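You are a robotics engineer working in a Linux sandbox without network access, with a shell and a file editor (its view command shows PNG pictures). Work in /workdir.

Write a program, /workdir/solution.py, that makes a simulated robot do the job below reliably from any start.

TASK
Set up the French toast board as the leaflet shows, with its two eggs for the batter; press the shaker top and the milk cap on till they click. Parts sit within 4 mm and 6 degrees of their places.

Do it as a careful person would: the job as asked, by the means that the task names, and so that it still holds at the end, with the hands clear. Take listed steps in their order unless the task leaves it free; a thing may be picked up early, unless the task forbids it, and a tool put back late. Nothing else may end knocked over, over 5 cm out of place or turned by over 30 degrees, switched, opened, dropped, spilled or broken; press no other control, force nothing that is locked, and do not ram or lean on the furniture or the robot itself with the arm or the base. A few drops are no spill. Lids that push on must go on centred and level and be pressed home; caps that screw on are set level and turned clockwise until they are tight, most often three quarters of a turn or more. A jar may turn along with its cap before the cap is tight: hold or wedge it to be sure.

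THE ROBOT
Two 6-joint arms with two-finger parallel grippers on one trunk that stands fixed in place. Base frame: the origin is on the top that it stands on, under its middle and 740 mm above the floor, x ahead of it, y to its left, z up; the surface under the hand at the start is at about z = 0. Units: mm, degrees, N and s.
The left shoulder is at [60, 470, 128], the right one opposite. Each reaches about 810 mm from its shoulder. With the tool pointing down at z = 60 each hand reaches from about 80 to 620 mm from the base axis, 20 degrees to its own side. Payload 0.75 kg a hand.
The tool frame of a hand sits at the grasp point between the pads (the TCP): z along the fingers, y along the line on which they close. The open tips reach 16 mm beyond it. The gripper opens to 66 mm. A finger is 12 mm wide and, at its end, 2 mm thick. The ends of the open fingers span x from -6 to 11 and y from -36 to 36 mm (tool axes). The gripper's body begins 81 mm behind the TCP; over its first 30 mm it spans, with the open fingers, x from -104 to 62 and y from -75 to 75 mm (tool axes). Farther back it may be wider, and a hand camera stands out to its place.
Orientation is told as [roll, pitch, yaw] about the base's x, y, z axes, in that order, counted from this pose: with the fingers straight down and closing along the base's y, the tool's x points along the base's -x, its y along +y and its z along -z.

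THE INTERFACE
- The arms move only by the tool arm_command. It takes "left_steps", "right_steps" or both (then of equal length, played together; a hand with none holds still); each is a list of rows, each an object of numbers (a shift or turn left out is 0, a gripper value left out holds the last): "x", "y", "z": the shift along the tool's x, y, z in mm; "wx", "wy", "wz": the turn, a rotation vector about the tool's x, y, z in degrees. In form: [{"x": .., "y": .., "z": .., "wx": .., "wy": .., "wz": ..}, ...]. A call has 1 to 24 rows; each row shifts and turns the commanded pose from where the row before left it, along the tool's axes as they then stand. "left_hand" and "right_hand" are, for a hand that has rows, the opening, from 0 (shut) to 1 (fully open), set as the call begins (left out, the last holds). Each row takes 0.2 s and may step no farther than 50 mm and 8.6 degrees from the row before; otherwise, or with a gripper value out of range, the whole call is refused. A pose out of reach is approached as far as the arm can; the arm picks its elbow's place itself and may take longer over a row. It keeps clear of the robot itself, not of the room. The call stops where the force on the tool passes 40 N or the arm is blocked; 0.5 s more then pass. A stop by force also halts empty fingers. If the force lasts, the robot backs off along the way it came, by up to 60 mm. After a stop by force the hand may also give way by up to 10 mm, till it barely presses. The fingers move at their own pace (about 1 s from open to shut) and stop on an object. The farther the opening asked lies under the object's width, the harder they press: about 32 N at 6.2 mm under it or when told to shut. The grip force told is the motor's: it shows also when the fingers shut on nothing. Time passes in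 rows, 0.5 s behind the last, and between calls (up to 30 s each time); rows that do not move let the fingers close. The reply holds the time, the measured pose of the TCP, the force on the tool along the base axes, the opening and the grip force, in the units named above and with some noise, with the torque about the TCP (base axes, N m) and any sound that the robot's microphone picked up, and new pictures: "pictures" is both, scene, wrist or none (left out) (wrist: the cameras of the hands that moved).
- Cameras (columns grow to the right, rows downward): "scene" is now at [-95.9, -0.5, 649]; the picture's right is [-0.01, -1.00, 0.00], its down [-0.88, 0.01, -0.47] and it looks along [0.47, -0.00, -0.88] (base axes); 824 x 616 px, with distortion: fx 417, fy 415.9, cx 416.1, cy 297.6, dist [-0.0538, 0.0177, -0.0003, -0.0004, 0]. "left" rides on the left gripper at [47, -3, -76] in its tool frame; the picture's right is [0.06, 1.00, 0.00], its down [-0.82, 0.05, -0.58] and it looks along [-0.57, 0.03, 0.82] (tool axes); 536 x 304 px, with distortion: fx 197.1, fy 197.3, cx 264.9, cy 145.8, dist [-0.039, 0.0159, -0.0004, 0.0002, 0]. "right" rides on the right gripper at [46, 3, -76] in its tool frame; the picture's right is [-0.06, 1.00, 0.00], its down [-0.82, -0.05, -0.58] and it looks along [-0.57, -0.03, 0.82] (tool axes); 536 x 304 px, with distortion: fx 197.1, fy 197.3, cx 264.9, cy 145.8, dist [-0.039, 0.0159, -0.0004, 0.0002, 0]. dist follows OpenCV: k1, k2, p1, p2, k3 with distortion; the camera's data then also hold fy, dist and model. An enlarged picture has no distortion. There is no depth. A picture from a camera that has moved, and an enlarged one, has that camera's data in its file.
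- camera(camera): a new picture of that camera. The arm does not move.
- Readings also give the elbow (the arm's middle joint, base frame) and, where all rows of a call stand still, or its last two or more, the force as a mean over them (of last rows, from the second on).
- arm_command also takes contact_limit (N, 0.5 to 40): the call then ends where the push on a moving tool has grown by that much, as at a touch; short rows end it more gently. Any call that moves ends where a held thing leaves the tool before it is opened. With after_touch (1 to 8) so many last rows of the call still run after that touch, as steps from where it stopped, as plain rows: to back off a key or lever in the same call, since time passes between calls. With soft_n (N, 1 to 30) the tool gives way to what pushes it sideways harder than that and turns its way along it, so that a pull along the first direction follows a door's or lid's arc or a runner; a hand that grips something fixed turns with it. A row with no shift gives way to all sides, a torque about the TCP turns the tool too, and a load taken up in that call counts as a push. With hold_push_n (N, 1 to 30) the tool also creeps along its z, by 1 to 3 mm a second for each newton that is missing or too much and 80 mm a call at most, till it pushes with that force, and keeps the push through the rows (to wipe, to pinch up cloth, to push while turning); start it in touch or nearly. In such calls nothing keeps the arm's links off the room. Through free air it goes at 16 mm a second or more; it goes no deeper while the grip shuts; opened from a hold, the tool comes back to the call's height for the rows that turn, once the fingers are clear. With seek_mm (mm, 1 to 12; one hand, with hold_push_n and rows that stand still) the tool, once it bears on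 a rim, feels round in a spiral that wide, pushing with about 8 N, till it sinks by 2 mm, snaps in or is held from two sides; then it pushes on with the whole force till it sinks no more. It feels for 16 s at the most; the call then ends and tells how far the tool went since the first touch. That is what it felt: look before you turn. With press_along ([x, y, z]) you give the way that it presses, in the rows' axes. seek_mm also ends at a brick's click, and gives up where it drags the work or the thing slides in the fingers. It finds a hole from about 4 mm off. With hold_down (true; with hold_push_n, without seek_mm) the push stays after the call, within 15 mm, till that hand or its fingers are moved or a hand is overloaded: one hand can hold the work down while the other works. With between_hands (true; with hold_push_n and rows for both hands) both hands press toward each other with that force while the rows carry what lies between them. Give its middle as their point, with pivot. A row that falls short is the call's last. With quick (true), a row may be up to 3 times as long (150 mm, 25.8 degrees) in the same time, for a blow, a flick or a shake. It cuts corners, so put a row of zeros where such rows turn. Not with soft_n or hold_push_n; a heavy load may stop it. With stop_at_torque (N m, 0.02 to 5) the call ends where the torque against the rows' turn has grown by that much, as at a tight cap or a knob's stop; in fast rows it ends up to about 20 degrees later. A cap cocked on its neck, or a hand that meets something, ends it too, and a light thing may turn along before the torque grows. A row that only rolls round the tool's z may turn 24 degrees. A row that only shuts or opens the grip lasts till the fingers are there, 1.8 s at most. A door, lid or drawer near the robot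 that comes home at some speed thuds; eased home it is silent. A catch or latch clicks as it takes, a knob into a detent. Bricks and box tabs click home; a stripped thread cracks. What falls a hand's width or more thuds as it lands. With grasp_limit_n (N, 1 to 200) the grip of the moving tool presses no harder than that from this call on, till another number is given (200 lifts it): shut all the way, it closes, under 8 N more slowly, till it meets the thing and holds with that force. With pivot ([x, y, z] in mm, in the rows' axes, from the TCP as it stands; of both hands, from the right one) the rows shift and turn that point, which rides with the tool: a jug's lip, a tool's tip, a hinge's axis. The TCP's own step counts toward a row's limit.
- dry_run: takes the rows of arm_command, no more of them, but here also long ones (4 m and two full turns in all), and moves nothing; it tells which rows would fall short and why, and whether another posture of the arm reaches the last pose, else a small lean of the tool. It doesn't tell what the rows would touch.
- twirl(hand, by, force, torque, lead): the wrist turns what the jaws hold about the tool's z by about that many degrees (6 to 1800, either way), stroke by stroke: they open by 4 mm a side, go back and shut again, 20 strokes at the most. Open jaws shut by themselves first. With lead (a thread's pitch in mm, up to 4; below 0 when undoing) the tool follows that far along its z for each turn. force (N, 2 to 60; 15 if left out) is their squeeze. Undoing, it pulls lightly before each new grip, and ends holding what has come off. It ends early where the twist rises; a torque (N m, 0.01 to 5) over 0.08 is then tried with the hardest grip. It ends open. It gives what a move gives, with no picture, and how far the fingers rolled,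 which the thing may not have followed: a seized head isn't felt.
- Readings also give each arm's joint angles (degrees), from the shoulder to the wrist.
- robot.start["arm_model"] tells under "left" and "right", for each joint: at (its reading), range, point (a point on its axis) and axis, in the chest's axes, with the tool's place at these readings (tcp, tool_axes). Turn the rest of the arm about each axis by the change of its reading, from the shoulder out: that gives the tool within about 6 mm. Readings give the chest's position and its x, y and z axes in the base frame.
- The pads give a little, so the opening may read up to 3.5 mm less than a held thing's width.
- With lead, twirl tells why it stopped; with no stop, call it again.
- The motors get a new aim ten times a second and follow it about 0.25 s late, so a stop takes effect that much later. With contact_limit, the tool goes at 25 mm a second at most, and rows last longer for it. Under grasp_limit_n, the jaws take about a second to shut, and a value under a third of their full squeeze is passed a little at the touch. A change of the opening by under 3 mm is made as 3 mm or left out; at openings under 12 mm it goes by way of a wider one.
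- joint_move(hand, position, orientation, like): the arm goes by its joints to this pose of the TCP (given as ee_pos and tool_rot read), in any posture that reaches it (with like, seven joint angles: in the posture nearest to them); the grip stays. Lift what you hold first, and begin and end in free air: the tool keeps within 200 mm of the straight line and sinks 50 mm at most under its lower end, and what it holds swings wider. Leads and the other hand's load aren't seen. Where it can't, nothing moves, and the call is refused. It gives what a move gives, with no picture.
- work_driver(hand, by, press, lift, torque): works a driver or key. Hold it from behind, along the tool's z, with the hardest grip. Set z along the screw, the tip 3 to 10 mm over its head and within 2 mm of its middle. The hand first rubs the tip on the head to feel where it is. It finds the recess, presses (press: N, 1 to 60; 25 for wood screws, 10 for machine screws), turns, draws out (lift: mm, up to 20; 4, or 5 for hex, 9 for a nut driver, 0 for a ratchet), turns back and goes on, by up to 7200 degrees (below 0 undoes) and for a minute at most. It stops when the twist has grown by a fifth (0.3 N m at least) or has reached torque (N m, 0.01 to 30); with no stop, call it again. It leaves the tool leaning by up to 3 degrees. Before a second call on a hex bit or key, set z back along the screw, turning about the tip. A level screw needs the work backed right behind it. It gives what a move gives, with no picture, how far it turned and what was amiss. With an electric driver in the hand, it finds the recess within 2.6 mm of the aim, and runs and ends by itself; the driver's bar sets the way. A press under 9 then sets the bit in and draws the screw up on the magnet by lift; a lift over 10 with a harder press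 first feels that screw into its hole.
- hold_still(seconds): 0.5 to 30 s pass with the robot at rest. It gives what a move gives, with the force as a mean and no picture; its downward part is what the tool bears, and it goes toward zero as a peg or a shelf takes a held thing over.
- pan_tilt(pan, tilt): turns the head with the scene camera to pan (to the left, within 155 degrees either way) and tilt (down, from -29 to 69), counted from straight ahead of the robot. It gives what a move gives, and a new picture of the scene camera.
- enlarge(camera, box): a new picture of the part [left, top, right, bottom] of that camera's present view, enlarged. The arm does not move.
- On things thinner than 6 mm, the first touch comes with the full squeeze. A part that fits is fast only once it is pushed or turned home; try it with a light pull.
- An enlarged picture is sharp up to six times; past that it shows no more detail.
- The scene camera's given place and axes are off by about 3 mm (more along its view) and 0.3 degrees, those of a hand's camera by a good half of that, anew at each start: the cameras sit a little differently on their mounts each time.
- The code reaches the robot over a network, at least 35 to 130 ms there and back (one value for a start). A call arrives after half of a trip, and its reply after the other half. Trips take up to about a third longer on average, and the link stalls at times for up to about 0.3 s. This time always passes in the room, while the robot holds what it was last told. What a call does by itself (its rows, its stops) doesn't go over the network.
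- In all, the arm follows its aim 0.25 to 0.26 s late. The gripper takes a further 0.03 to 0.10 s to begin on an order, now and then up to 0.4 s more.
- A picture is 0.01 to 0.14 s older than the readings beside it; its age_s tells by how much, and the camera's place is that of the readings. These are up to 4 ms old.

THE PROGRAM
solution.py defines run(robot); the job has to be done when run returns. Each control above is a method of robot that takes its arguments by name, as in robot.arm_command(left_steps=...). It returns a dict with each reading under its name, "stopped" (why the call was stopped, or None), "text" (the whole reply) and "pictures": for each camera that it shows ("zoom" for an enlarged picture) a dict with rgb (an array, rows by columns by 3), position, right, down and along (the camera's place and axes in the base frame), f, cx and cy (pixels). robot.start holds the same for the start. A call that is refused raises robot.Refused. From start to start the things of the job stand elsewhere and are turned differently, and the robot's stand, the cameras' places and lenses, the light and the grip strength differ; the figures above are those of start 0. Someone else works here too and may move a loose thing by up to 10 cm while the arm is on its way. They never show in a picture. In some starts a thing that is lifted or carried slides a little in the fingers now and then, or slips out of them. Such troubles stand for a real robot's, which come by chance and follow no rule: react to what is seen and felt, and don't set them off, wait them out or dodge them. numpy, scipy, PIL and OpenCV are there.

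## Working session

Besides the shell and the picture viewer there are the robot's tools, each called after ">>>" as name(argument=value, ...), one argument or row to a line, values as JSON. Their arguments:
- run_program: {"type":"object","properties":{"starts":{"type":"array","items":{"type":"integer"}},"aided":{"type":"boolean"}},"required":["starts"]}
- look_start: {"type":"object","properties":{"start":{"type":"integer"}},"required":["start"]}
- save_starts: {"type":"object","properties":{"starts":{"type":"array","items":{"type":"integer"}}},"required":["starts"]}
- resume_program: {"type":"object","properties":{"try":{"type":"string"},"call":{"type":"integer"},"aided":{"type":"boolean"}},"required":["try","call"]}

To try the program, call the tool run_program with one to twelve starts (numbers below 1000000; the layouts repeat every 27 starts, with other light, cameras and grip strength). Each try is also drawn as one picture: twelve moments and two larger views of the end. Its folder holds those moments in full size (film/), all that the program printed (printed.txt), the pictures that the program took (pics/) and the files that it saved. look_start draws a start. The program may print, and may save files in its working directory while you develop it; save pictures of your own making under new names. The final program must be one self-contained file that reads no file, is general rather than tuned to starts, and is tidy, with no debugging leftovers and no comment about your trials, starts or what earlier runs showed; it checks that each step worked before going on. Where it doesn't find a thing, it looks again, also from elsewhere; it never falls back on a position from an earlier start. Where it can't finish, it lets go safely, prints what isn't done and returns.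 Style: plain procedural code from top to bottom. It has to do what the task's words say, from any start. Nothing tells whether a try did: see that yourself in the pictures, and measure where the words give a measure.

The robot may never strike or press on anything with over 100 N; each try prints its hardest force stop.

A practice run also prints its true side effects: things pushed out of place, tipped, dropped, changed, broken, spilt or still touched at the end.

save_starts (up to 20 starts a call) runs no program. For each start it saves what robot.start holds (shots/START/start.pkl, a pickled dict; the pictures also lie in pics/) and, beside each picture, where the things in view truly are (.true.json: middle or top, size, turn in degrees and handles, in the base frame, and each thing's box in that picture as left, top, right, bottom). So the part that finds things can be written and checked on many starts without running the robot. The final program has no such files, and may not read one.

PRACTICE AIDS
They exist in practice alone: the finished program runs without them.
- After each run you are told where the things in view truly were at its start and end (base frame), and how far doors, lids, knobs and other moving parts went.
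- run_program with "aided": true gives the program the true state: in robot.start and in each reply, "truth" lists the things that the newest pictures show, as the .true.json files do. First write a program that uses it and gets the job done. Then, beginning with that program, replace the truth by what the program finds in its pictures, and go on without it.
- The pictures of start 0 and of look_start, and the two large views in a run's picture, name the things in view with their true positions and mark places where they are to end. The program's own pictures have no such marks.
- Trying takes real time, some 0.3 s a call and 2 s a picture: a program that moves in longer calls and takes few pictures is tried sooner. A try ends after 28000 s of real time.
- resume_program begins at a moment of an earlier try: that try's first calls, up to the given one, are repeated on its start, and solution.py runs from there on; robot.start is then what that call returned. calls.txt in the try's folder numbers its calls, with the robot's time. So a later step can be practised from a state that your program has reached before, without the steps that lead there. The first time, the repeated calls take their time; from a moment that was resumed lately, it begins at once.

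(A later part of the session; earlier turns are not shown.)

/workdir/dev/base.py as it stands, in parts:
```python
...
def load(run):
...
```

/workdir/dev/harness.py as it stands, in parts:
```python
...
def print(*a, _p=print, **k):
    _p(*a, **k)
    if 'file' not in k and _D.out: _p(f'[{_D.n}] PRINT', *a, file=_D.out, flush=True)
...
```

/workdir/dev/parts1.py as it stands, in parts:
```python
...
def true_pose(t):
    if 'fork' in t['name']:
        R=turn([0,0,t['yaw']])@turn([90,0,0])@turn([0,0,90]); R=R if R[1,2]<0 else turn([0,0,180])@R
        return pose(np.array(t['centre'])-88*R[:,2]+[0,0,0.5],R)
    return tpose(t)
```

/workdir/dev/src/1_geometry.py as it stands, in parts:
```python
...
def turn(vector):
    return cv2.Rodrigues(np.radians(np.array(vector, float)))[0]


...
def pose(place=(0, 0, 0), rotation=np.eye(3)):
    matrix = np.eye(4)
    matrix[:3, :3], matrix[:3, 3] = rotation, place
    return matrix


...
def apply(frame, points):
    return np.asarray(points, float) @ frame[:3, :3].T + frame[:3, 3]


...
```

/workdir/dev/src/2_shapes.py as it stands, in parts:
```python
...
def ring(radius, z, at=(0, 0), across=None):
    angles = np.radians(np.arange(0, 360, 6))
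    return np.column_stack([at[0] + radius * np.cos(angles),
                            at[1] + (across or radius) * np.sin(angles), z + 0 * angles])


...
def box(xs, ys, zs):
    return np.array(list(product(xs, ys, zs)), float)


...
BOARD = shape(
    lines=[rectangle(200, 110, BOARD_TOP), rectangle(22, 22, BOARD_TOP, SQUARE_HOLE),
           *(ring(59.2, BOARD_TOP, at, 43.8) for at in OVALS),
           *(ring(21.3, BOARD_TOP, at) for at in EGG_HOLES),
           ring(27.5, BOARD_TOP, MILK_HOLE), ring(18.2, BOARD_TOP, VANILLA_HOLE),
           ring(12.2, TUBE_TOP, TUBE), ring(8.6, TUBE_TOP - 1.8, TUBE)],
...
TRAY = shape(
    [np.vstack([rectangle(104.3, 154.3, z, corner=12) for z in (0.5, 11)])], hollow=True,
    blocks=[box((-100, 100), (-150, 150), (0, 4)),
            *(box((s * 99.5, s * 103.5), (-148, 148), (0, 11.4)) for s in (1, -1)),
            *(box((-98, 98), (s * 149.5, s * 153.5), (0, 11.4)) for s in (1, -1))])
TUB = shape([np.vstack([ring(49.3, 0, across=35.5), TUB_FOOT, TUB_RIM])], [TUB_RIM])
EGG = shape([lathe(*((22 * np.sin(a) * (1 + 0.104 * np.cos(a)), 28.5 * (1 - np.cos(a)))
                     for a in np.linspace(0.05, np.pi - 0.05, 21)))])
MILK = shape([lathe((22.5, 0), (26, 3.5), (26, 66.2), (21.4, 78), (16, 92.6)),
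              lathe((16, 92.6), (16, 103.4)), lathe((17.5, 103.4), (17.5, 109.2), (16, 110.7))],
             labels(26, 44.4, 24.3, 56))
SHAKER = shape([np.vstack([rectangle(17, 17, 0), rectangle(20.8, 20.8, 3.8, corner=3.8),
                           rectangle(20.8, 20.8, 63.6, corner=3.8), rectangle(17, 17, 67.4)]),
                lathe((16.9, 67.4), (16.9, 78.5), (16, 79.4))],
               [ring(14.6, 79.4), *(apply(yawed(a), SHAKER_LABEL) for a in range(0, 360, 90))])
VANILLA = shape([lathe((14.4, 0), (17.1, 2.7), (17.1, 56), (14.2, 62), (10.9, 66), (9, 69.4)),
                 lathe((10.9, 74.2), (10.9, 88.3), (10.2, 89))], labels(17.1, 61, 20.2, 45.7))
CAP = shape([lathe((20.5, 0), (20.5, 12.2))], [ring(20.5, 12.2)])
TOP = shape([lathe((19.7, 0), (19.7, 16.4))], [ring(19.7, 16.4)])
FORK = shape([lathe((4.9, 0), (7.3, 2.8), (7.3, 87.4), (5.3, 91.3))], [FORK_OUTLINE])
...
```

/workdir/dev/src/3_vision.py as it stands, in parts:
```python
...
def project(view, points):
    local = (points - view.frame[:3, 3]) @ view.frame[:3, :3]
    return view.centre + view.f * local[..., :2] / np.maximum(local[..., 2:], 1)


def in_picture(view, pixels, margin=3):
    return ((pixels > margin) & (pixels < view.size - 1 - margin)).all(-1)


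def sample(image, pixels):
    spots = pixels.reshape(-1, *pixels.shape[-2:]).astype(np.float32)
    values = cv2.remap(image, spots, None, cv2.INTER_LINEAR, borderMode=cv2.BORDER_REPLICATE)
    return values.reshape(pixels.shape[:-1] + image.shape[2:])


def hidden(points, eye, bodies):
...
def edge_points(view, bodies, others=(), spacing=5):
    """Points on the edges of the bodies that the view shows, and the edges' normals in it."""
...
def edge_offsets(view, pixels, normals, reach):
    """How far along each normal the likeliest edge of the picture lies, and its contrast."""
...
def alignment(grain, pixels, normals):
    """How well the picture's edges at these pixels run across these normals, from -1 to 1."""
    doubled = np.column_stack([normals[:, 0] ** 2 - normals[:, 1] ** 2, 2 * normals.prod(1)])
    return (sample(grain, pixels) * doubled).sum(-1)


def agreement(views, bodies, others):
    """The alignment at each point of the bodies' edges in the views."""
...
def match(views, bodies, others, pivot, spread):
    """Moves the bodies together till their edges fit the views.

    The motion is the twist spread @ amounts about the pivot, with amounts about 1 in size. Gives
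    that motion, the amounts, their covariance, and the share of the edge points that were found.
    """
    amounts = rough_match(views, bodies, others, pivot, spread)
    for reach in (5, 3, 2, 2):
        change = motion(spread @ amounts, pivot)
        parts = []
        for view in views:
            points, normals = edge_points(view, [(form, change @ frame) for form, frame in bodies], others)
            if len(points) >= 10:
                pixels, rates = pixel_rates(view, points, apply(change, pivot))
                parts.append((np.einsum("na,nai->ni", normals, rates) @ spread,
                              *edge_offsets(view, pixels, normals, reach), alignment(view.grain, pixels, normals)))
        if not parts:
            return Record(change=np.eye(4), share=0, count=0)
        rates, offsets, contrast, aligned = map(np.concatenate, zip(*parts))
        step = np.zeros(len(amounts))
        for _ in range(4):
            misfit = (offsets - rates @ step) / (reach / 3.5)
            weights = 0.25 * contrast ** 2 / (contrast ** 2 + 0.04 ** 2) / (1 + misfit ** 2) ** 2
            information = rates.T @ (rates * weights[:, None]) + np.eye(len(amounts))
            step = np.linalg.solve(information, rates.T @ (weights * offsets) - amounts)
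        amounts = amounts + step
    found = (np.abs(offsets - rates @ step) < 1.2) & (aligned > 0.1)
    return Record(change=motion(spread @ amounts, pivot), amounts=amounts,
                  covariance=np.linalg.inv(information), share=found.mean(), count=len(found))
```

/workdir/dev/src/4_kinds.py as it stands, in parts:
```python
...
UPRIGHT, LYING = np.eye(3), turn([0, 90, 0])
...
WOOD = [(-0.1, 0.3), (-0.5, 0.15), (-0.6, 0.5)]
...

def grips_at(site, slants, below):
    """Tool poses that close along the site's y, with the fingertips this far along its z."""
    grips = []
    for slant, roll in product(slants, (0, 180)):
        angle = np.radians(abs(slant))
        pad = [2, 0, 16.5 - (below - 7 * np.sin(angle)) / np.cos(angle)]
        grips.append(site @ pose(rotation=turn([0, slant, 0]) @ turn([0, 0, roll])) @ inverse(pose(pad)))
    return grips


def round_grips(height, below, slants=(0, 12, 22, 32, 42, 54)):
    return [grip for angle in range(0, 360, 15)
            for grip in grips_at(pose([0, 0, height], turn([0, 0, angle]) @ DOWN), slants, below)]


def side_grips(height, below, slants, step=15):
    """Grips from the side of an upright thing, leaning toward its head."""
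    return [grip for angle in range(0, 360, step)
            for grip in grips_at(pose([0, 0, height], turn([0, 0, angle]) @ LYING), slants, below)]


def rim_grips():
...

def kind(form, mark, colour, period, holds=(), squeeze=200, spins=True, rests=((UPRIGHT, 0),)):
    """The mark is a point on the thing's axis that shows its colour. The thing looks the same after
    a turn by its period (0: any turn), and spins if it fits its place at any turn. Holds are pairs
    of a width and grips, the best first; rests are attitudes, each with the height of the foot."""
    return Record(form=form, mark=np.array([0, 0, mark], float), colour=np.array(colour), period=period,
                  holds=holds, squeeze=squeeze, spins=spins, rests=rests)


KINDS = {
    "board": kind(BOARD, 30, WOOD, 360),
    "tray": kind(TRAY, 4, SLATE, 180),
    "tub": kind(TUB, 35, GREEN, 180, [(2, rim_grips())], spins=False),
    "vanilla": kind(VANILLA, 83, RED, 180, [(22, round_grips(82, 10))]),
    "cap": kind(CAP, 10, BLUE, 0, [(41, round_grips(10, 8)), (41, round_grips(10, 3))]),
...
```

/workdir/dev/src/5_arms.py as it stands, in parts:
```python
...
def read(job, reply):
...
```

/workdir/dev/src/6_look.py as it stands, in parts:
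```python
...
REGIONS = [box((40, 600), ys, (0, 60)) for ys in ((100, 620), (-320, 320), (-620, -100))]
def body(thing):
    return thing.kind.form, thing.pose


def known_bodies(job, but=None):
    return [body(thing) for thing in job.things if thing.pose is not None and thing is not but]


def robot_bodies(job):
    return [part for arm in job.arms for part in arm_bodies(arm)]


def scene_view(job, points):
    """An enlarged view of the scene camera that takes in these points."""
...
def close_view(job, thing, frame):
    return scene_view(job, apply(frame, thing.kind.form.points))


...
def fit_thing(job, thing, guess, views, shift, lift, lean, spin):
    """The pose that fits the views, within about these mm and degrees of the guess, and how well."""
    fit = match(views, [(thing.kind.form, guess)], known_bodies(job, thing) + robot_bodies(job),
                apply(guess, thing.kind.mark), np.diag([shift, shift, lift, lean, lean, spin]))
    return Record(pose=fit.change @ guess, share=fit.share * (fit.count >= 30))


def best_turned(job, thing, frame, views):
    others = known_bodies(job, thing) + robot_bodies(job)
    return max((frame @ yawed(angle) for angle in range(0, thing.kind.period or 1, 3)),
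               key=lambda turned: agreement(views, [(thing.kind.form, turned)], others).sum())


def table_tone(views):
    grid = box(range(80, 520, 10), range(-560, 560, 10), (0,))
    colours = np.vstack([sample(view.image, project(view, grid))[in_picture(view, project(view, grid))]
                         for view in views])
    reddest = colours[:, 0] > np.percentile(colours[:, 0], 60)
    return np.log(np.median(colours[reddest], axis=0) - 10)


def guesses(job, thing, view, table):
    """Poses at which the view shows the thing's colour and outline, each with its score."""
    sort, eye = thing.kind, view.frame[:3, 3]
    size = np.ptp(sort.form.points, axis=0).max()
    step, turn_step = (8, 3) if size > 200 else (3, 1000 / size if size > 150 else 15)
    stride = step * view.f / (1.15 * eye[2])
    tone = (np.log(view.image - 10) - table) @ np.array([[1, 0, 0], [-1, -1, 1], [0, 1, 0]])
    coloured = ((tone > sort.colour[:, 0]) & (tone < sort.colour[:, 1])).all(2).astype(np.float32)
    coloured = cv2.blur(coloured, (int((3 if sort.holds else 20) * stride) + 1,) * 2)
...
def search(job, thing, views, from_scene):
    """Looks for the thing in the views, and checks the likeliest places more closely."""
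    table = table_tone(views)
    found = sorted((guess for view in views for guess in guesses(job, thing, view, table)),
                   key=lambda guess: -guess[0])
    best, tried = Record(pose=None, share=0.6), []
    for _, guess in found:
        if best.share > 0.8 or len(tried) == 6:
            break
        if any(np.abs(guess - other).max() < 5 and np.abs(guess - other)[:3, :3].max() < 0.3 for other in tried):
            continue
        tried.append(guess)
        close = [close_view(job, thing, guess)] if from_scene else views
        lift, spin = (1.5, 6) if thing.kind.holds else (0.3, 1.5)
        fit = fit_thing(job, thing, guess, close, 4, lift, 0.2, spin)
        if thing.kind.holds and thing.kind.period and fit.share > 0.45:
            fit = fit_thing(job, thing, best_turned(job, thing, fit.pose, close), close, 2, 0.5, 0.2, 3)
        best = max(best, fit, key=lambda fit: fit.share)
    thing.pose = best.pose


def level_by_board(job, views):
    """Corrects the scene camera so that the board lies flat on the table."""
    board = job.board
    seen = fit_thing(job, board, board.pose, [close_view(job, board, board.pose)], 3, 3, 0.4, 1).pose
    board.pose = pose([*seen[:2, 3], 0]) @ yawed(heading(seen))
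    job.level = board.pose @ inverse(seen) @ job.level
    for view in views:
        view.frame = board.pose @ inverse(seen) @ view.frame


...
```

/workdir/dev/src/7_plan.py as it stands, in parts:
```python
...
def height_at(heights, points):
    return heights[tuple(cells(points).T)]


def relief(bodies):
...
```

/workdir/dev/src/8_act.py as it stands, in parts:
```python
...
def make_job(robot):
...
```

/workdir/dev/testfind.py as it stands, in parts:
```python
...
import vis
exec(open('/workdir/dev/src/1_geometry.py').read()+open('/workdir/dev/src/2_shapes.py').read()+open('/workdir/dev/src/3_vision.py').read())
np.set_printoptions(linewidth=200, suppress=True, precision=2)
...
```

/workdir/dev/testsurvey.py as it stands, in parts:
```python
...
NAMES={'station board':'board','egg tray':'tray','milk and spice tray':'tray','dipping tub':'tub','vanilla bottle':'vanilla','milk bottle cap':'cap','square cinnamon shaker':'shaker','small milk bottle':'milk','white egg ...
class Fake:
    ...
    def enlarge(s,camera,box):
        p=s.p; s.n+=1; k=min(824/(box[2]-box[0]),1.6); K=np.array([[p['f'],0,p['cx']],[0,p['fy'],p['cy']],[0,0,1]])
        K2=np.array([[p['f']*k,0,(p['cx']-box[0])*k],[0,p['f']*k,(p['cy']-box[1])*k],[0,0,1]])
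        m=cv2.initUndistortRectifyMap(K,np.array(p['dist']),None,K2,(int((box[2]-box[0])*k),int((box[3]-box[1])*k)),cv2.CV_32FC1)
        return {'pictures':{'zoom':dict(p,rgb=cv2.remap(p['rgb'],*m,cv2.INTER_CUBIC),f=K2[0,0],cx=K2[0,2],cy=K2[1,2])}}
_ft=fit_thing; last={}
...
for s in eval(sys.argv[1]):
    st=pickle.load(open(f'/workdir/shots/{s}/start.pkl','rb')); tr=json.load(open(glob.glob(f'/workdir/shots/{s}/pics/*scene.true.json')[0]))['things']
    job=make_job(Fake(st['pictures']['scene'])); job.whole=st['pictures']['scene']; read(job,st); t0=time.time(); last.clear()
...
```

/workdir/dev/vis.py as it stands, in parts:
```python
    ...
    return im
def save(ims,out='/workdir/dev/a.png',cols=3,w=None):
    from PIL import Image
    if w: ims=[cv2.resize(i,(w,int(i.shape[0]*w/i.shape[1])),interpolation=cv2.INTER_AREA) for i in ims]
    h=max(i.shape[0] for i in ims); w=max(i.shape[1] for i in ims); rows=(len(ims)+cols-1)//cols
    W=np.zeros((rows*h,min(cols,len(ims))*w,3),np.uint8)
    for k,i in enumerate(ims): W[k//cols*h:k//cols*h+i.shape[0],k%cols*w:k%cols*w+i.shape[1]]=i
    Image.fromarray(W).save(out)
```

```bash
cd /workdir/dev; python - <<'E'
def sub(f,a,b,n=1):
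    s=open(f).read(); assert a in s,(f,a); open(f,'w').write(s.replace(a,b,n))
f='src/4_kinds.py'
s=open(f).read()
a=s.index('WOOD = '); b=s.index('def grips_at(')
s=s[:a]+'''WOOD = [(-0.1, 0.3), (-0.55, 0.15), (-0.6, 0.4)]
SLATE = [(-0.48, -0.13), (0.12, 0.5), (-1.1, -0.05)]
GREEN = [(-9, -0.5), (-9, -0.1), (-9, 9)]
RED = [(0.6, 9), (-9, 9), (-9, 9)]
BLUE = [(-9, -0.55), (0.55, 9), (-9, 9)]
BROWN = [(0.2, 0.7), (-0.8, 0), (-1.6, -0.2)]
WHITE = [(-0.28, 0.02), (0.03, 0.36), (-0.45, 9)]
BLACK = [(-0.4, 0.2), (-0.1, 0.5), (-9, -0.6)]
STEEL = [(-0.3, 0.03), (0.04, 0.38), (-1.1, 0.9)]


'''+s[b:]
open(f,'w').write(s)
f='src/3_vision.py'
sub(f,'''                parts.append((np.einsum("na,nai->ni", normals, rates) @ spread,
                              *edge_offsets(view, pixels, normals, reach), alignment(view.grain, pixels, normals)))
''','''                parts.append((np.einsum("na,nai->ni", normals, rates) @ spread,
                              *edge_offsets(view, pixels, normals, reach), alignment(view.grain, pixels, normals),
                              1 / (15 + (np.abs(normals @ normals.T) > 0.95).sum(1))))
''')
sub(f,'rates, offsets, contrast, aligned = map','rates, offsets, contrast, aligned, rarity = map')
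sub(f,'share=found.mean(), count','share=np.average(found, weights=rarity), count')
sub(f,'''that motion, the amounts, their covariance, and the share of the edge points that were found.''','''that motion, the amounts, their covariance, and the share of the edge points that were found,
    in which all directions of edges count alike.''')
f='src/6_look.py'
sub(f,'''        best = max(best, fit, key=lambda fit: fit.share)
''','''        shown, whole = (len(agreement(close, [(thing.kind.form, fit.pose)], others))
                        for others in (known_bodies(job) + robot_bodies(job), ()))
        if shown > 0.4 * whole and fit.share > best.share:
            best = fit
''')
sub(f,'best, tried = Record(pose=None, share=0.6), []','best, tried = Record(pose=None, share=0.55), []')
sub(f,'if best.share > 0.8 or len(tried) == 6:','if best.share > 0.8 - 0.04 * len(tried) or len(tried) == 8:')
sub('testsurvey.py','k=min(824/(box[2]-box[0]),1.6)','k=min(824/(box[2]-box[0]),2.4)')
E
(python testsurvey.py "(1,3,4,5,6,8,20)" > /tmp/a.txt 2>&1 &  python testsurvey.py "(9,11,12,15,16,19,21)" > /tmp/b.txt 2>&1; wait); cat /tmp/a.txt /tmp/b.txt | sort -n
```

```text
1 boa:.91 tra:.70!!13 tra:.58/.35 tub:.74 tub:.65/.34 van:.65/.32 cap:.92 sha:.79 mil:.70/.33 egg:.88 egg:.79 for:NONE(0.36) top:.79 40 46
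3 boa:.88 tra:.61/.59 tra:.60/.60!!78 tub:.69 tub:.63/.38 van:.73 cap:.97 sha:.74/.37 mil:.78 egg:.82 egg:.83 for:NONE(0.40) top:.91 39 48
4 boa:.83/.27 tra:.56/.56!!436 tra:.56/.34 tub:.71/.29 tub:.71/.29 van:.70/.22 cap:.89 sha:.75/.33 mil:.77 egg:.89 egg:.70/.52 for:NONE(0.37) top:.83 45 57
5 boa:.95 tra:.61/.32 tra:.60/.32 tub:.83 tub:.66/.34 van:.74 cap:.94 sha:.85 mil:.83 egg:.86 egg:.80 for:NONE(0.36) top:.84 36 49
6 boa:.87 tra:.70/.40 tra:.56/.30 tub:.67/.26 tub:.67/.33 van:.69/.17 cap:.81 sha:.84 mil:.83 egg:.98 egg:.93 for:NONE(0.37) top:.87 42 52
8 boa:.93 tra:.79 tra:.67/.36 tub:.71/.44 tub:NONE(0.44) van:.82 cap:.91 sha:.83 mil:.82 egg:.93 egg:NONE(0.44) for:.81 top:.91 35 43
9 boa:.94 tra:.63/.35 tra:.63/.42 tub:.72 tub:.76 van:.68/.11 cap:.90 sha:.88 mil:.78 egg:.96 egg:.85 for:NONE(0.31) top:.92 35 49
11 boa:NONE(0.49) tra:.57/.37 tra:NONE(0.48) tub:.63/.35 tub:.60/.35 van:.65/.24 cap:.77 sha:.80 mil:.77/.27 egg:.98 egg:.89 for:NONE(0.41) top:.85/.47 52 51
12 boa:.91/.21 tra:.66/.41 tra:.62/.41!!15 tub:.69/.30 tub:.56/.31 van:.69 cap:.90 sha:.83 mil:.85 egg:.95 egg:.69/.40 for:.65/.38!!17 top:.93 43 55
15 boa:.90 tra:.79 tra:.63/.44 tub:.85 tub:.62/.38 van:.81 cap:.88 sha:.85 mil:.79 egg:1.00 egg:.92 for:NONE(0.33) top:.86 33 43
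16 boa:.96 tra:.70/.46 tra:.56/.39 tub:.75 tub:.67/.36 van:.73 cap:.89 sha:.82 mil:.82 egg:.94 egg:.74/.53 for:NONE(0.41) top:.95 35 53
19 boa:.95 tra:.77 tra:.59/.20 tub:.82 tub:.69/.33 van:.77/.21 cap:.93 sha:.83 mil:.81 egg:.89 egg:.87 for:.60/.60!!158 top:.88 33 49
20 boa:.90 tra:.70/.59 tra:.71/.37 tub:.75 tub:NONE(0.46) van:.76 cap:1.00 sha:.84 mil:.83 egg:1.00 egg:NONE(0.50) for:.83/.52!!12 top:.79 38 52
21 boa:.91 tra:.68/.36 tra:.58/.47 tub:.73 tub:.63/.35 van:.75/.23 cap:.92 sha:.84 mil:.76/.18 egg:.96 egg:.75/.32 for:NONE(0.32) top:.84 41 53
```

```bash
cd /workdir/dev; rm -f a.png; cat > /tmp/t.py <<'E'
import sys; sys.argv=['x','[]']
exec(open('/workdir/dev/testsurvey.py').read())
ims=[]
for s in (1,4,9,21,5,15):
    st=pickle.load(open(f'/workdir/shots/{s}/start.pkl','rb')); tr=json.load(open(glob.glob(f'/workdir/shots/{s}/pics/*scene.true.json')[0]))['things']
    job=make_job(Fake(st['pictures']['scene'])); job.whole=st['pictures']['scene']; read(job,st)
    job.things=[Record(name=NAMES[t['name']],kind=KINDS[NAMES[t['name']]],pose=true_pose(t)) for t in tr if t['name'] in NAMES]
    F=[t for t in job.things if t.name=='fork'][0]; T=F.pose; F.pose=None
    views=[scene_view(job,r) for r in REGIONS]; table=table_tone(views); t=time.time()
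    g=sorted([g for v in views for g in guesses(job,F,v,table)],key=lambda g:-g[0])
    d=[np.linalg.norm(apply(b,[[0,0,0],[0,0,170]])-apply(T,[[0,0,0],[0,0,170]]),axis=1).max() for a,b in g]
    print(s,len(g),[(round(float(a),2),round(x)) for (a,b),x in zip(g[:7],d)],'first true',[i for i,x in enumerate(d) if x<25][:1],round(time.time()-t))
    v=views[0]; im=np.clip(v.image-25,0,255).astype(np.uint8)
    for (a,b),x in list(zip(g,d))[:4]:
        for p in project(v,edge_points(v,[(FORK,b)],spacing=3)[0]) if len(edge_points(v,[(FORK,b)])[0]) else []: cv2.circle(im,(int(p[0]),int(p[1])),0,(255,0,255),-1)
    c=project(v,apply(T,[0,0,88])).astype(int); ims.append(cv2.getRectSubPix(im,(460,330),(float(c[0]),float(c[1]))))
cv2.imwrite('/workdir/dev/a.png',np.vstack([np.hstack(ims[:3]),np.hstack(ims[3:])])[...,::-1])
E
python /tmp/t.py
```

```text
1 108 [(0.65, 69), (0.64, 641), (0.64, 469), (0.64, 641), (0.63, 852), (0.6, 664), (0.59, 469)] first true [] 11
4 137 [(0.59, 204), (0.58, 583), (0.58, 583), (0.58, 898), (0.57, 898), (0.57, 910), (0.57, 910)] first true [] 9
9 125 [(0.67, 253), (0.66, 247), (0.62, 192), (0.62, 195), (0.6, 685), (0.6, 473), (0.6, 691)] first true [24] 8
21 167 [(0.56, 902), (0.56, 192), (0.56, 197), (0.55, 494), (0.54, 540), (0.54, 498), (0.53, 890)] first true [] 12
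5 141 [(0.61, 290), (0.59, 282), (0.58, 248), (0.58, 281), (0.58, 314), (0.58, 314), (0.56, 587)] first true [19] 8
15 95 [(0.6, 62), (0.6, 64), (0.59, 62), (0.59, 184), (0.56, 59), (0.56, 272), (0.55, 266)] first true [21] 8
```

View /workdir/dev/a.png

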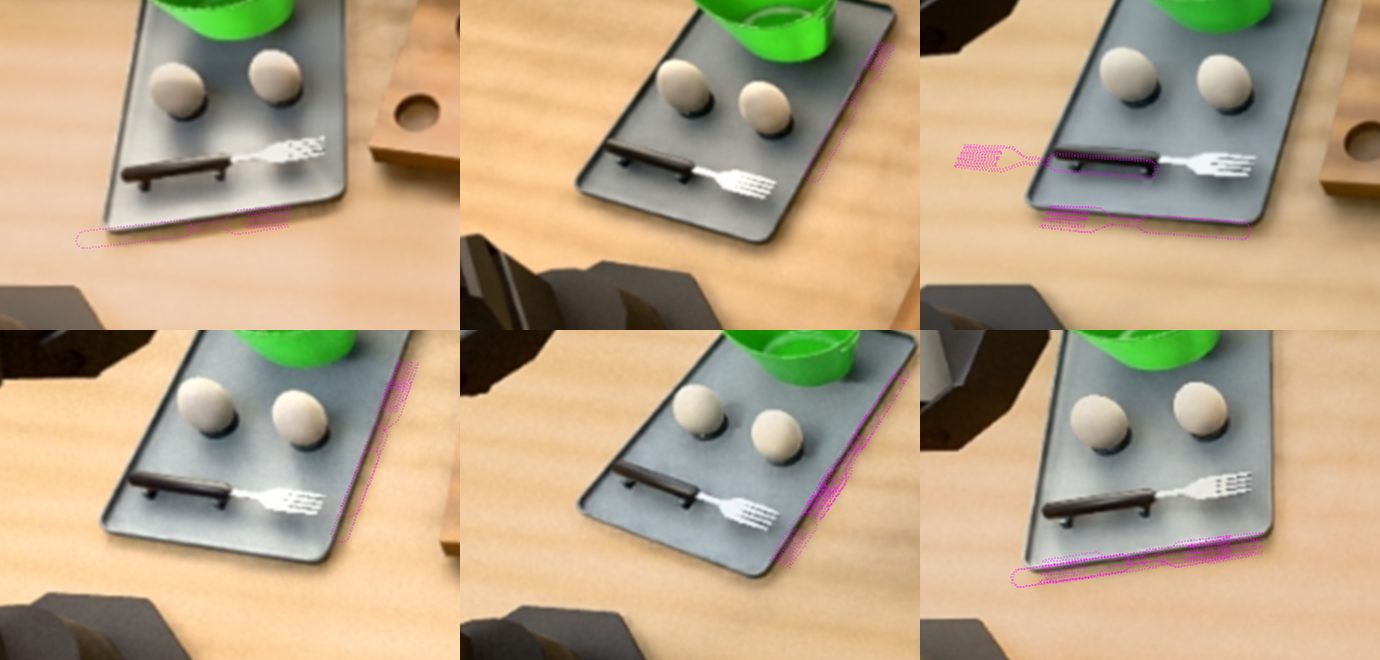

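```bash
cd /workdir/dev; python - <<'E'
def sub(f,a,b,n=1):
    s=open(f).read(); assert a in s,(f,a); open(f,'w').write(s.replace(a,b,n))
f='src/4_kinds.py'
s=open(f).read()
a=s.index('def kind(')
s=s[:a]+'''def axis(*heights):
    return box((-2, 2), (-2, 2), heights)


def kind(form, colours, period, holds=(), squeeze=200, spins=True, rests=((UPRIGHT, 0),)):
    """Colours are pairs of a colour and points that show it; the middle of the first is the mark.
    The thing looks the same after a turn by its period (0: any turn), and spins if it fits its place
    at any turn. Holds are pairs of a width and grips, the best first. Rests are the attitudes that
    it can be found in, each with the height of its foot."""
    return Record(form=form, colours=colours, mark=colours[0][1].mean(0), period=period, holds=holds,
                  squeeze=squeeze, spins=spins, rests=rests)


AROUND_TRAY = np.vstack([box((-116, 116), (-120, 0, 120), (0,)), box((-70, 0, 70), (-166, 166), (0,))])
KINDS = {
    "board": kind(BOARD, [(WOOD, axis(30))], 360),
    "tray": kind(TRAY, [(SLATE, box((-85, 0, 85), range(-135, 136, 54), (4,))), (WOOD, AROUND_TRAY)], 180),
    "tub": kind(TUB, [(GREEN, ring(50, 35, across=32)[::5])], 180, [(2, rim_grips())], spins=False),
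    "vanilla": kind(VANILLA, [(RED, axis(80, 86))], 180, [(22, round_grips(82, 10))]),
    "cap": kind(CAP, [(BLUE, ring(12, 8)[::10])], 0, [(41, round_grips(10, 8)), (41, round_grips(10, 3))]),
    "shaker": kind(SHAKER, [(BROWN, axis(62, 72, 78))], 90, [(34, round_grips(76, 6.5))], spins=False),
    "milk": kind(MILK, [(WHITE, axis(75, 90, 105))], 180, [(35, round_grips(106, 12))]),
    "egg": kind(EGG, [(WHITE, ring(8, 32)[::10])], 0, [(44, round_grips(26, 8.5))], squeeze=9),
    "fork": kind(FORK, [(BLACK, axis(9, 27, 45, 63, 81)), (WHITE, box((0,), (-1, 1), (105, 120, 128, 135)))], 180,
                 [(14, side_grips(66, below, (52, 45, 38, 28, 15))) for below in (10, 5.8)],
                 rests=((LYING, 14), (LYING, 7.3))),
    "top": kind(TOP, [(STEEL, ring(12, 14)[::10])], 0, [(40, round_grips(12, 8.5)), (40, round_grips(14, 4.5))]),
}


'''
open(f,'w').write(s)
f='src/6_look.py'
s=open(f).read()
a=s.index('def guesses('); b=s.index('def level_by_board(')
s=s[:a]+'''def has_colour(values, table, colour):
    tone = (np.log(values - 10) - table) @ np.array([[1, 0, 0], [-1, -1, 1], [0, 1, 0]])
    low, high = np.transpose(colour)
    return ((tone > low) & (tone < high)).all(-1)


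def colour_shares(view, table, sort, frame, shifts):
    """For each shift of a thing from this pose, the share of its colours that the view shows."""
    return np.mean([has_colour(sample(view.image, project(view, apply(frame, points) + shifts[:, None])),
                               table, colour).mean(1) for colour, points in sort.colours], axis=0)


def free_spots(job, sort, step):
    """Points of a grid on the table, the trays and the board, where a thing of this kind may be."""
    grid = box(np.arange(-20, 640, step), np.arange(-640, 640, step), (0,))
    ground = relief([body(thing) for thing in job.things if thing.pose is not None and not thing.kind.holds])
    if not sort.holds:
        return grid[height_at(cv2.dilate(ground, np.ones((50, 50))), grid) == 0]
    grid[:, 2] = height_at(ground, grid)
    return grid[height_at(relief(known_bodies(job)), grid) <= grid[:, 2]]


def guesses(job, sort, view, table):
    """Poses at which the view shows the colours and outline of this kind, each with its score."""
    eye, size = view.frame[:3, 3], np.ptp(sort.form.points, axis=0).max()
    step, turn_step = (3, 1000 / size if size > 150 else 15) if sort.holds else (8, 3)
    stride = step * view.f / (1.15 * eye[2])
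    coloured = has_colour(view.image, table, sort.colours[0][0]).astype(np.float32)
    coloured = cv2.blur(coloured, (int((4 if sort.holds else 20) * stride) + 1,) * 2)
    grain = cv2.GaussianBlur(view.grain, (0, 0), stride / 2.5)
    grid, found = free_spots(job, sort, step), []
    for attitude, foot in sort.rests:
        spots = grid + [0, 0, foot + (attitude @ sort.mark)[2]]
        pixels = project(view, spots)
        columns, rows = np.clip(pixels.round().astype(int), 0, view.size - 1).T
        spots = spots[in_picture(view, pixels, 5 * stride) & (coloured[rows, columns] > 0.2)]
        spots = spots[~hidden(spots, eye, known_bodies(job) + robot_bodies(job))]
        patches = spots[:, :2] // (40 * step) @ [1000, 1]
        for patch in np.unique(patches):
            group = spots[patches == patch]
            middle, trials = group.mean(0), []
            for yaw in np.arange(0, (sort.period or 1) if attitude is UPRIGHT else 360, turn_step):
                frame = pose(middle, turn([0, 0, yaw]) @ attitude) @ pose(-sort.mark)
                shares = colour_shares(view, table, sort, frame, group - middle)
                shifts, shares = (group - middle)[shares > 0.4], shares[shares > 0.4]
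                points, normals = edge_points(view, [(sort.form, frame)], (), 2 * stride) if len(shifts) else ((), ())
                if len(points) >= 10:
                    scores = alignment(grain, project(view, points + shifts[:, None]), normals).sum(1)
                    scores = scores / (len(points) + 5) + shares / 2
                    trials.append((scores.max(), pose(shifts[scores.argmax()]) @ frame))
            found += sorted(trials, key=lambda trial: -trial[0])[:1]
    return found


def search(job, thing, views, from_scene):
    """Looks for the thing in the views, and checks the likeliest places more closely."""
    sort, table = thing.kind, table_tone(views)
    found = [guess for view in views for guess in guesses(job, sort, view, table)]
    best, tried = 0.55, []
    for _, guess in sorted(found, key=lambda guess: -guess[0]):
        if best > 0.85 - 0.04 * len(tried) or len(tried) == 7:
            break
        if any((np.abs(guess - other)[:3] < [0.3, 0.3, 0.3, 5]).all() for other in tried):
            continue
        tried.append(guess)
        close = [close_view(job, thing, guess)] if from_scene else views
        lift, spin = (1.5, 6) if sort.holds else (0.3, 1.5)
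        fit = fit_thing(job, thing, guess, close, 4, lift, 0.2, spin)
        if sort.holds and sort.period and fit.share > 0.4:
            fit = fit_thing(job, thing, best_turned(job, thing, fit.pose, close), close, 2, lift, 0.2, 3)
        shown, whole = (len(agreement(close, [(sort.form, fit.pose)], others))
                        for others in (known_bodies(job, thing) + robot_bodies(job), ()))
        worth = fit.share + (colour_shares(close[0], table, sort, fit.pose, np.zeros((1, 3)))[0] - 0.8) / 3
        if shown > 0.4 * whole and worth > best:
            best, thing.pose = worth, fit.pose


'''+s[b:]
open(f,'w').write(s)
sub('testsurvey.py','k=min(824/(box[2]-box[0]),2.4)','k=min(824/(box[2]-box[0]),2.0)')
sub('src/6_look.py','(fit.count >= 30)','(fit.count >= 20)')
E
(python testsurvey.py "(1,3,4,5,6,8,20)" > /tmp/a.txt 2>&1 &  python testsurvey.py "(9,11,12,15,16,19,21)" > /tmp/b.txt 2>&1; wait); cat /tmp/a.txt /tmp/b.txt | sort -n
```

```text
1 boa:.93 tra:.76/.57 tra:NONE(0.58) tub:.81 tub:.73/.29 van:.80/.28 cap:.94 sha:.84 mil:.69/.35 egg:1.00 egg:.83 for:NONE(0.42) top:.82 39 37
3 boa:.91 tra:NONE(0.66) tra:NONE(0.66) tub:.81 tub:.64/.28 van:.82/.23 cap:1.00 sha:.76/.18 mil:.81/.35 egg:.74 egg:.82 for:.77 top:.93 40 40
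4 boa:.88 tra:.65/.33 tra:NONE(0.62) tub:.77 tub:.71/.28 van:.68/.14 cap:.95 sha:.83/.21 mil:.84 egg:.89 egg:.71/.55 for:NONE(0.44) top:.92 41 50
5 boa:.96 tra:.65/.34 tra:.64/.34 tub:.85 tub:.72 van:.78 cap:.93 sha:.91 mil:.84 egg:.90 egg:.77 for:.80 top:.85 28 45
6 boa:.91 tra:.74/.43 tra:NONE(0.56) tub:.73 tub:.73/.30 van:.80 cap:.90 sha:.83 mil:.82 egg:1.00 egg:.97 for:.72 top:.97 32 47
8 boa:.96 tra:.82 tra:.61/.40 tub:.79 tub:NONE(0.45) van:.82 cap:.94 sha:.86 mil:.82 egg:.96 egg:NONE(0.48) for:.85 top:.96 37 35
9 boa:.95 tra:.70/.39 tra:.70/.49 tub:.76 tub:.76 van:.72/.10 cap:.92 sha:.90 mil:.79 egg:.97 egg:.85 for:.75!!15 top:.95 32 43
11 boa:.85/.24 tra:.63/.48 tra:NONE(0.56) tub:.84 tub:.63/.32 van:.69/.27 cap:.83 sha:.82 mil:.71/.30 egg:.94 egg:.92 for:.84 top:.88 39 43
12 boa:.92/.15 tra:.72/.44!!14 tra:.72/.36 tub:.72 tub:.59/.25 van:.77 cap:.97 sha:.88 mil:.87 egg:1.00 egg:.80 for:.70/.34!!16 top:.92 38 46
15 boa:.94 tra:.81/.44 tra:.67/.44 tub:.85 tub:.68 van:.82 cap:.98 sha:.87 mil:.85 egg:1.00 egg:.91 for:.82 top:.95 28 38
16 boa:.96 tra:.74/.41 tra:.67/.41 tub:.81 tub:.70/.24 van:.84 cap:.92 sha:.88 mil:.81 egg:.90 egg:.78/.46 for:.68/.54 top:.94 34 47
19 boa:.97 tra:.75/.51 tra:.66/.31 tub:.87 tub:.67/.31 van:.80 cap:.96 sha:.87 mil:.82 egg:.97 egg:.84 for:.64/.33 top:.88 33 38
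20 boa:.92 tra:.77/.61 tra:.74/.33 tub:.81 tub:NONE(0.37) van:.86 cap:.96 sha:.86 mil:.84 egg:1.00 egg:1.00 for:.83!!12 top:.79 29 42
21 boa:.94 tra:.63/.52 tra:NONE(0.63) tub:.74 tub:.75 van:.79 cap:.97 sha:.85 mil:.76/.21 egg:.95 egg:.84 for:.70/.32!!14 top:.93 35 41
```

```bash
cd /workdir; ls dev dev/src; wc -l dev/src/*; cat dev/build.sh; cat dev/src/1_*.py dev/src/2_*.py
```

```text
dev:
__pycache__
a.png
addtray.py
b.png
base.py
build.sh
bundle.pkl
bundle.py
bundle0.pkl
cols.py
diag.py
errmodel.py
fitboard.py
grip0.py
harness.py
jointlog.py
models.py
parts0.py
parts1.py
plot.py
rect.py
sheet.py
sheet0.png
sheet1.png
sheet2.png
show_b.py
src
src_v1
testfind.py
testplan.py
testsurvey.py
vis.py
wrist.pkl
wristfit.py
x_servo.py

dev/src:
1_geometry.py
2_shapes.py
3_vision.py
4_kinds.py
5_arms.py
6_look.py
7_plan.py
8_act.py
   79 dev/src/1_geometry.py
   93 dev/src/2_shapes.py
  170 dev/src/3_vision.py
   78 dev/src/4_kinds.py
  142 dev/src/5_arms.py
  188 dev/src/6_look.py
  184 dev/src/7_plan.py
  271 dev/src/8_act.py
 1205 total
#!/bin/bash
cd /workdir/dev
if [ "$1" = final ]; then cat src/[1-9]_*.py > ../solution.py; else cat src/[1-9]_*.py harness.py $2 > ../solution.py; fi
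python -c "import ast;ast.parse(open('/workdir/solution.py').read())"
"""Sets up the French toast board with two soft-jointed arms.

Every thing is known by its shape, which is matched to the edges in the pictures. The hand
cameras also tell how far the arms' readings are off. Each step of the leaflet is planned clear of
everything else, carried out by feel, checked with the scene camera and repeated if it failed.
Units are mm, degrees and N; a pose is a 4 x 4 matrix.
"""
from itertools import product
from types import SimpleNamespace as Record

import cv2
import numpy as np
from scipy.spatial import ConvexHull
from scipy.spatial.transform import Rotation


class Setback(Exception):
    """A move did not go as planned."""


# Geometry

def turn(vector):
    return cv2.Rodrigues(np.radians(np.array(vector, float)))[0]


def turn_of(matrix):
    return Rotation.from_matrix(matrix[:3, :3]).as_rotvec(degrees=True)


def pose(place=(0, 0, 0), rotation=np.eye(3)):
    matrix = np.eye(4)
    matrix[:3, :3], matrix[:3, 3] = rotation, place
    return matrix


def yawed(angle):
    return pose(rotation=turn([0, 0, angle]))


def raised(frame, height):
    return pose([0, 0, height]) @ frame


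def inverse(frame):
    return pose(-frame[:3, 3] @ frame[:3, :3], frame[:3, :3].T)


def apply(frame, points):
    return np.asarray(points, float) @ frame[:3, :3].T + frame[:3, 3]


def unit(vectors):
    return vectors / np.maximum(np.linalg.norm(vectors, axis=-1, keepdims=True), 1e-9)


def tilt(axis):
    return np.degrees(np.arccos(np.clip(axis[2], -1, 1)))


def heading(frame):
    return np.degrees(np.arctan2(frame[1, 0], frame[0, 0]))


def motion(twist, pivot):
    """The rigid motion that shifts the pivot by twist[:3] and turns about it by twist[3:]."""
    rotation = turn(twist[3:])
    return pose(pivot - rotation @ pivot + twist[:3], rotation)


def twist_of(change, pivot):
    return np.r_[apply(change, pivot) - pivot, turn_of(change)]


def between(start, end, shares):
    twist = twist_of(end @ inverse(start), start[:3, 3])
    return [motion(twist * share, start[:3, 3]) @ start for share in shares]


# Shapes, each in its own frame with z up from its foot

def ring(radius, z, at=(0, 0), across=None):
    angles = np.radians(np.arange(0, 360, 6))
    return np.column_stack([at[0] + radius * np.cos(angles),
                            at[1] + (across or radius) * np.sin(angles), z + 0 * angles])


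def lathe(*profile, at=(0, 0)):
    return np.vstack([ring(radius, z, at) for radius, z in profile])


def rectangle(a, b, z, at=(0, 0), corner=0):
    angles = np.linspace(0, np.pi / 2, 5 if corner else 1)
    arc = np.column_stack([np.cos(angles), np.sin(angles)]) * corner + [a - corner, b - corner]
    outline = np.vstack([arc, arc[::-1] * [-1, 1], -arc, arc[::-1] * [1, -1]]) + at
    return np.column_stack([outline, np.full(len(outline), z)])


def box(xs, ys, zs):
    return np.array(list(product(xs, ys, zs)), float)


def labels(radius, half_angle, low, high):
    angles = np.radians(np.linspace(-half_angle, half_angle, 17))
    arc = radius * np.column_stack([np.sin(angles), np.cos(angles), 0 * angles])
    outline = np.vstack([arc + [0, 0, low], arc[::-1] + [0, 0, high]])
    return [outline, outline * [-1, -1, 1]]


def shape(hulls=(), lines=(), blocks=(), hollow=False):
    """Hulls are convex solids whose outline shows, blocks only take up room, lines are edges."""
    solids = []
    for points in blocks if hollow else [*hulls, *blocks]:
        planes = np.unique(ConvexHull(points).equations.round(4), axis=0)
        middle = points.mean(0)
        solids.append(Record(points=points, planes=planes, middle=middle,
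                             radius=np.linalg.norm(points - middle, axis=1).max()))
    return Record(hulls=hulls, lines=lines, solids=solids,
                  points=np.vstack([*hulls, *lines, *blocks]))


BOARD_TOP, HOLE_FLOOR, ROW = 30.3, 16, -68
OVALS, EGG_HOLES = [(-95, 45), (95, 45)], [(-165, ROW), (-100, ROW)]
MILK_HOLE, SQUARE_HOLE, VANILLA_HOLE, TUBE = (-22, ROW), (54, ROW), (118, ROW), (172.2, ROW)
TUBE_TOP = 72
TUB_FOOT = ring(52.3, 3.3, across=38.5)
TUB_RIM = ring(82.2, 66.3 + 11.5 * ring(1, 0)[:, 0] ** 2, across=53.7)
FORK_HEAD = np.array([(0, y, z) for y, z in [
    (2.9, 91), (2.9, 118), (11.7, 132), (11.7, 140), (10.2, 176), (8.5, 176), (7, 140),
    (5.5, 140), (4, 176), (2.3, 176), (0.7, 140)]], float)
FORK_OUTLINE = np.vstack([FORK_HEAD, FORK_HEAD[::-1] * [1, -1, 1]])
SHAKER_LABEL = box((20.8,), (-18, 18), (18.5, 47.9))[[0, 1, 3, 2]]

BOARD = shape(
    lines=[rectangle(200, 110, BOARD_TOP), rectangle(22, 22, BOARD_TOP, SQUARE_HOLE),
           *(ring(59.2, BOARD_TOP, at, 43.8) for at in OVALS),
           *(ring(21.3, BOARD_TOP, at) for at in EGG_HOLES),
           ring(27.5, BOARD_TOP, MILK_HOLE), ring(18.2, BOARD_TOP, VANILLA_HOLE),
           ring(12.2, TUBE_TOP, TUBE), ring(8.6, TUBE_TOP - 1.8, TUBE)],
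    blocks=[box((-200, 200), (-110, 110), (0, BOARD_TOP)),
            lathe((12.2, BOARD_TOP), (12.2, TUBE_TOP - 4), at=TUBE)])
TRAY = shape(
    [np.vstack([rectangle(104.3, 154.3, z, corner=12) for z in (0.5, 11)])], hollow=True,
    blocks=[box((-100, 100), (-150, 150), (0, 4)),
            *(box((s * 99.5, s * 103.5), (-148, 148), (0, 11.4)) for s in (1, -1)),
            *(box((-98, 98), (s * 149.5, s * 153.5), (0, 11.4)) for s in (1, -1))])
TUB = shape([np.vstack([ring(49.3, 0, across=35.5), TUB_FOOT, TUB_RIM])], [TUB_RIM])
EGG = shape([lathe(*((22 * np.sin(a) * (1 + 0.104 * np.cos(a)), 28.5 * (1 - np.cos(a)))
                     for a in np.linspace(0.05, np.pi - 0.05, 21)))])
MILK = shape([lathe((22.5, 0), (26, 3.5), (26, 66.2), (21.4, 78), (16, 92.6)),
              lathe((16, 92.6), (16, 103.4)), lathe((17.5, 103.4), (17.5, 109.2), (16, 110.7))],
             labels(26, 44.4, 24.3, 56))
SHAKER = shape([np.vstack([rectangle(17, 17, 0), rectangle(20.8, 20.8, 3.8, corner=3.8),
                           rectangle(20.8, 20.8, 63.6, corner=3.8), rectangle(17, 17, 67.4)]),
                lathe((16.9, 67.4), (16.9, 78.5), (16, 79.4))],
               [ring(14.6, 79.4), *(apply(yawed(a), SHAKER_LABEL) for a in range(0, 360, 90))])
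VANILLA = shape([lathe((14.4, 0), (17.1, 2.7), (17.1, 56), (14.2, 62), (10.9, 66), (9, 69.4)),
                 lathe((10.9, 74.2), (10.9, 88.3), (10.2, 89))], labels(17.1, 61, 20.2, 45.7))
CAP = shape([lathe((20.5, 0), (20.5, 12.2))], [ring(20.5, 12.2)])
TOP = shape([lathe((19.7, 0), (19.7, 16.4))], [ring(19.7, 16.4)])
FORK = shape([lathe((4.9, 0), (7.3, 2.8), (7.3, 87.4), (5.3, 91.3))], [FORK_OUTLINE])


def fingers(gap):
    finger = np.vstack([box((-5, 9), (0, 3), (16.5,)), box((-22, 30), (0, 38), (-62, -81))])
    return [(finger + [0, gap / 2, 0]) * [1, side, 1] for side in (1, -1)]


GRIPPER_BODY = [box((-26, 26), (-75, 75), (-111, -81)), box((-104, -26), (-23, 23), (-165, -81)),
                box((26, 62), (-16, 16), (-111, -78)), box((-32, 32), (-38, 38), (-225, -111))]
```

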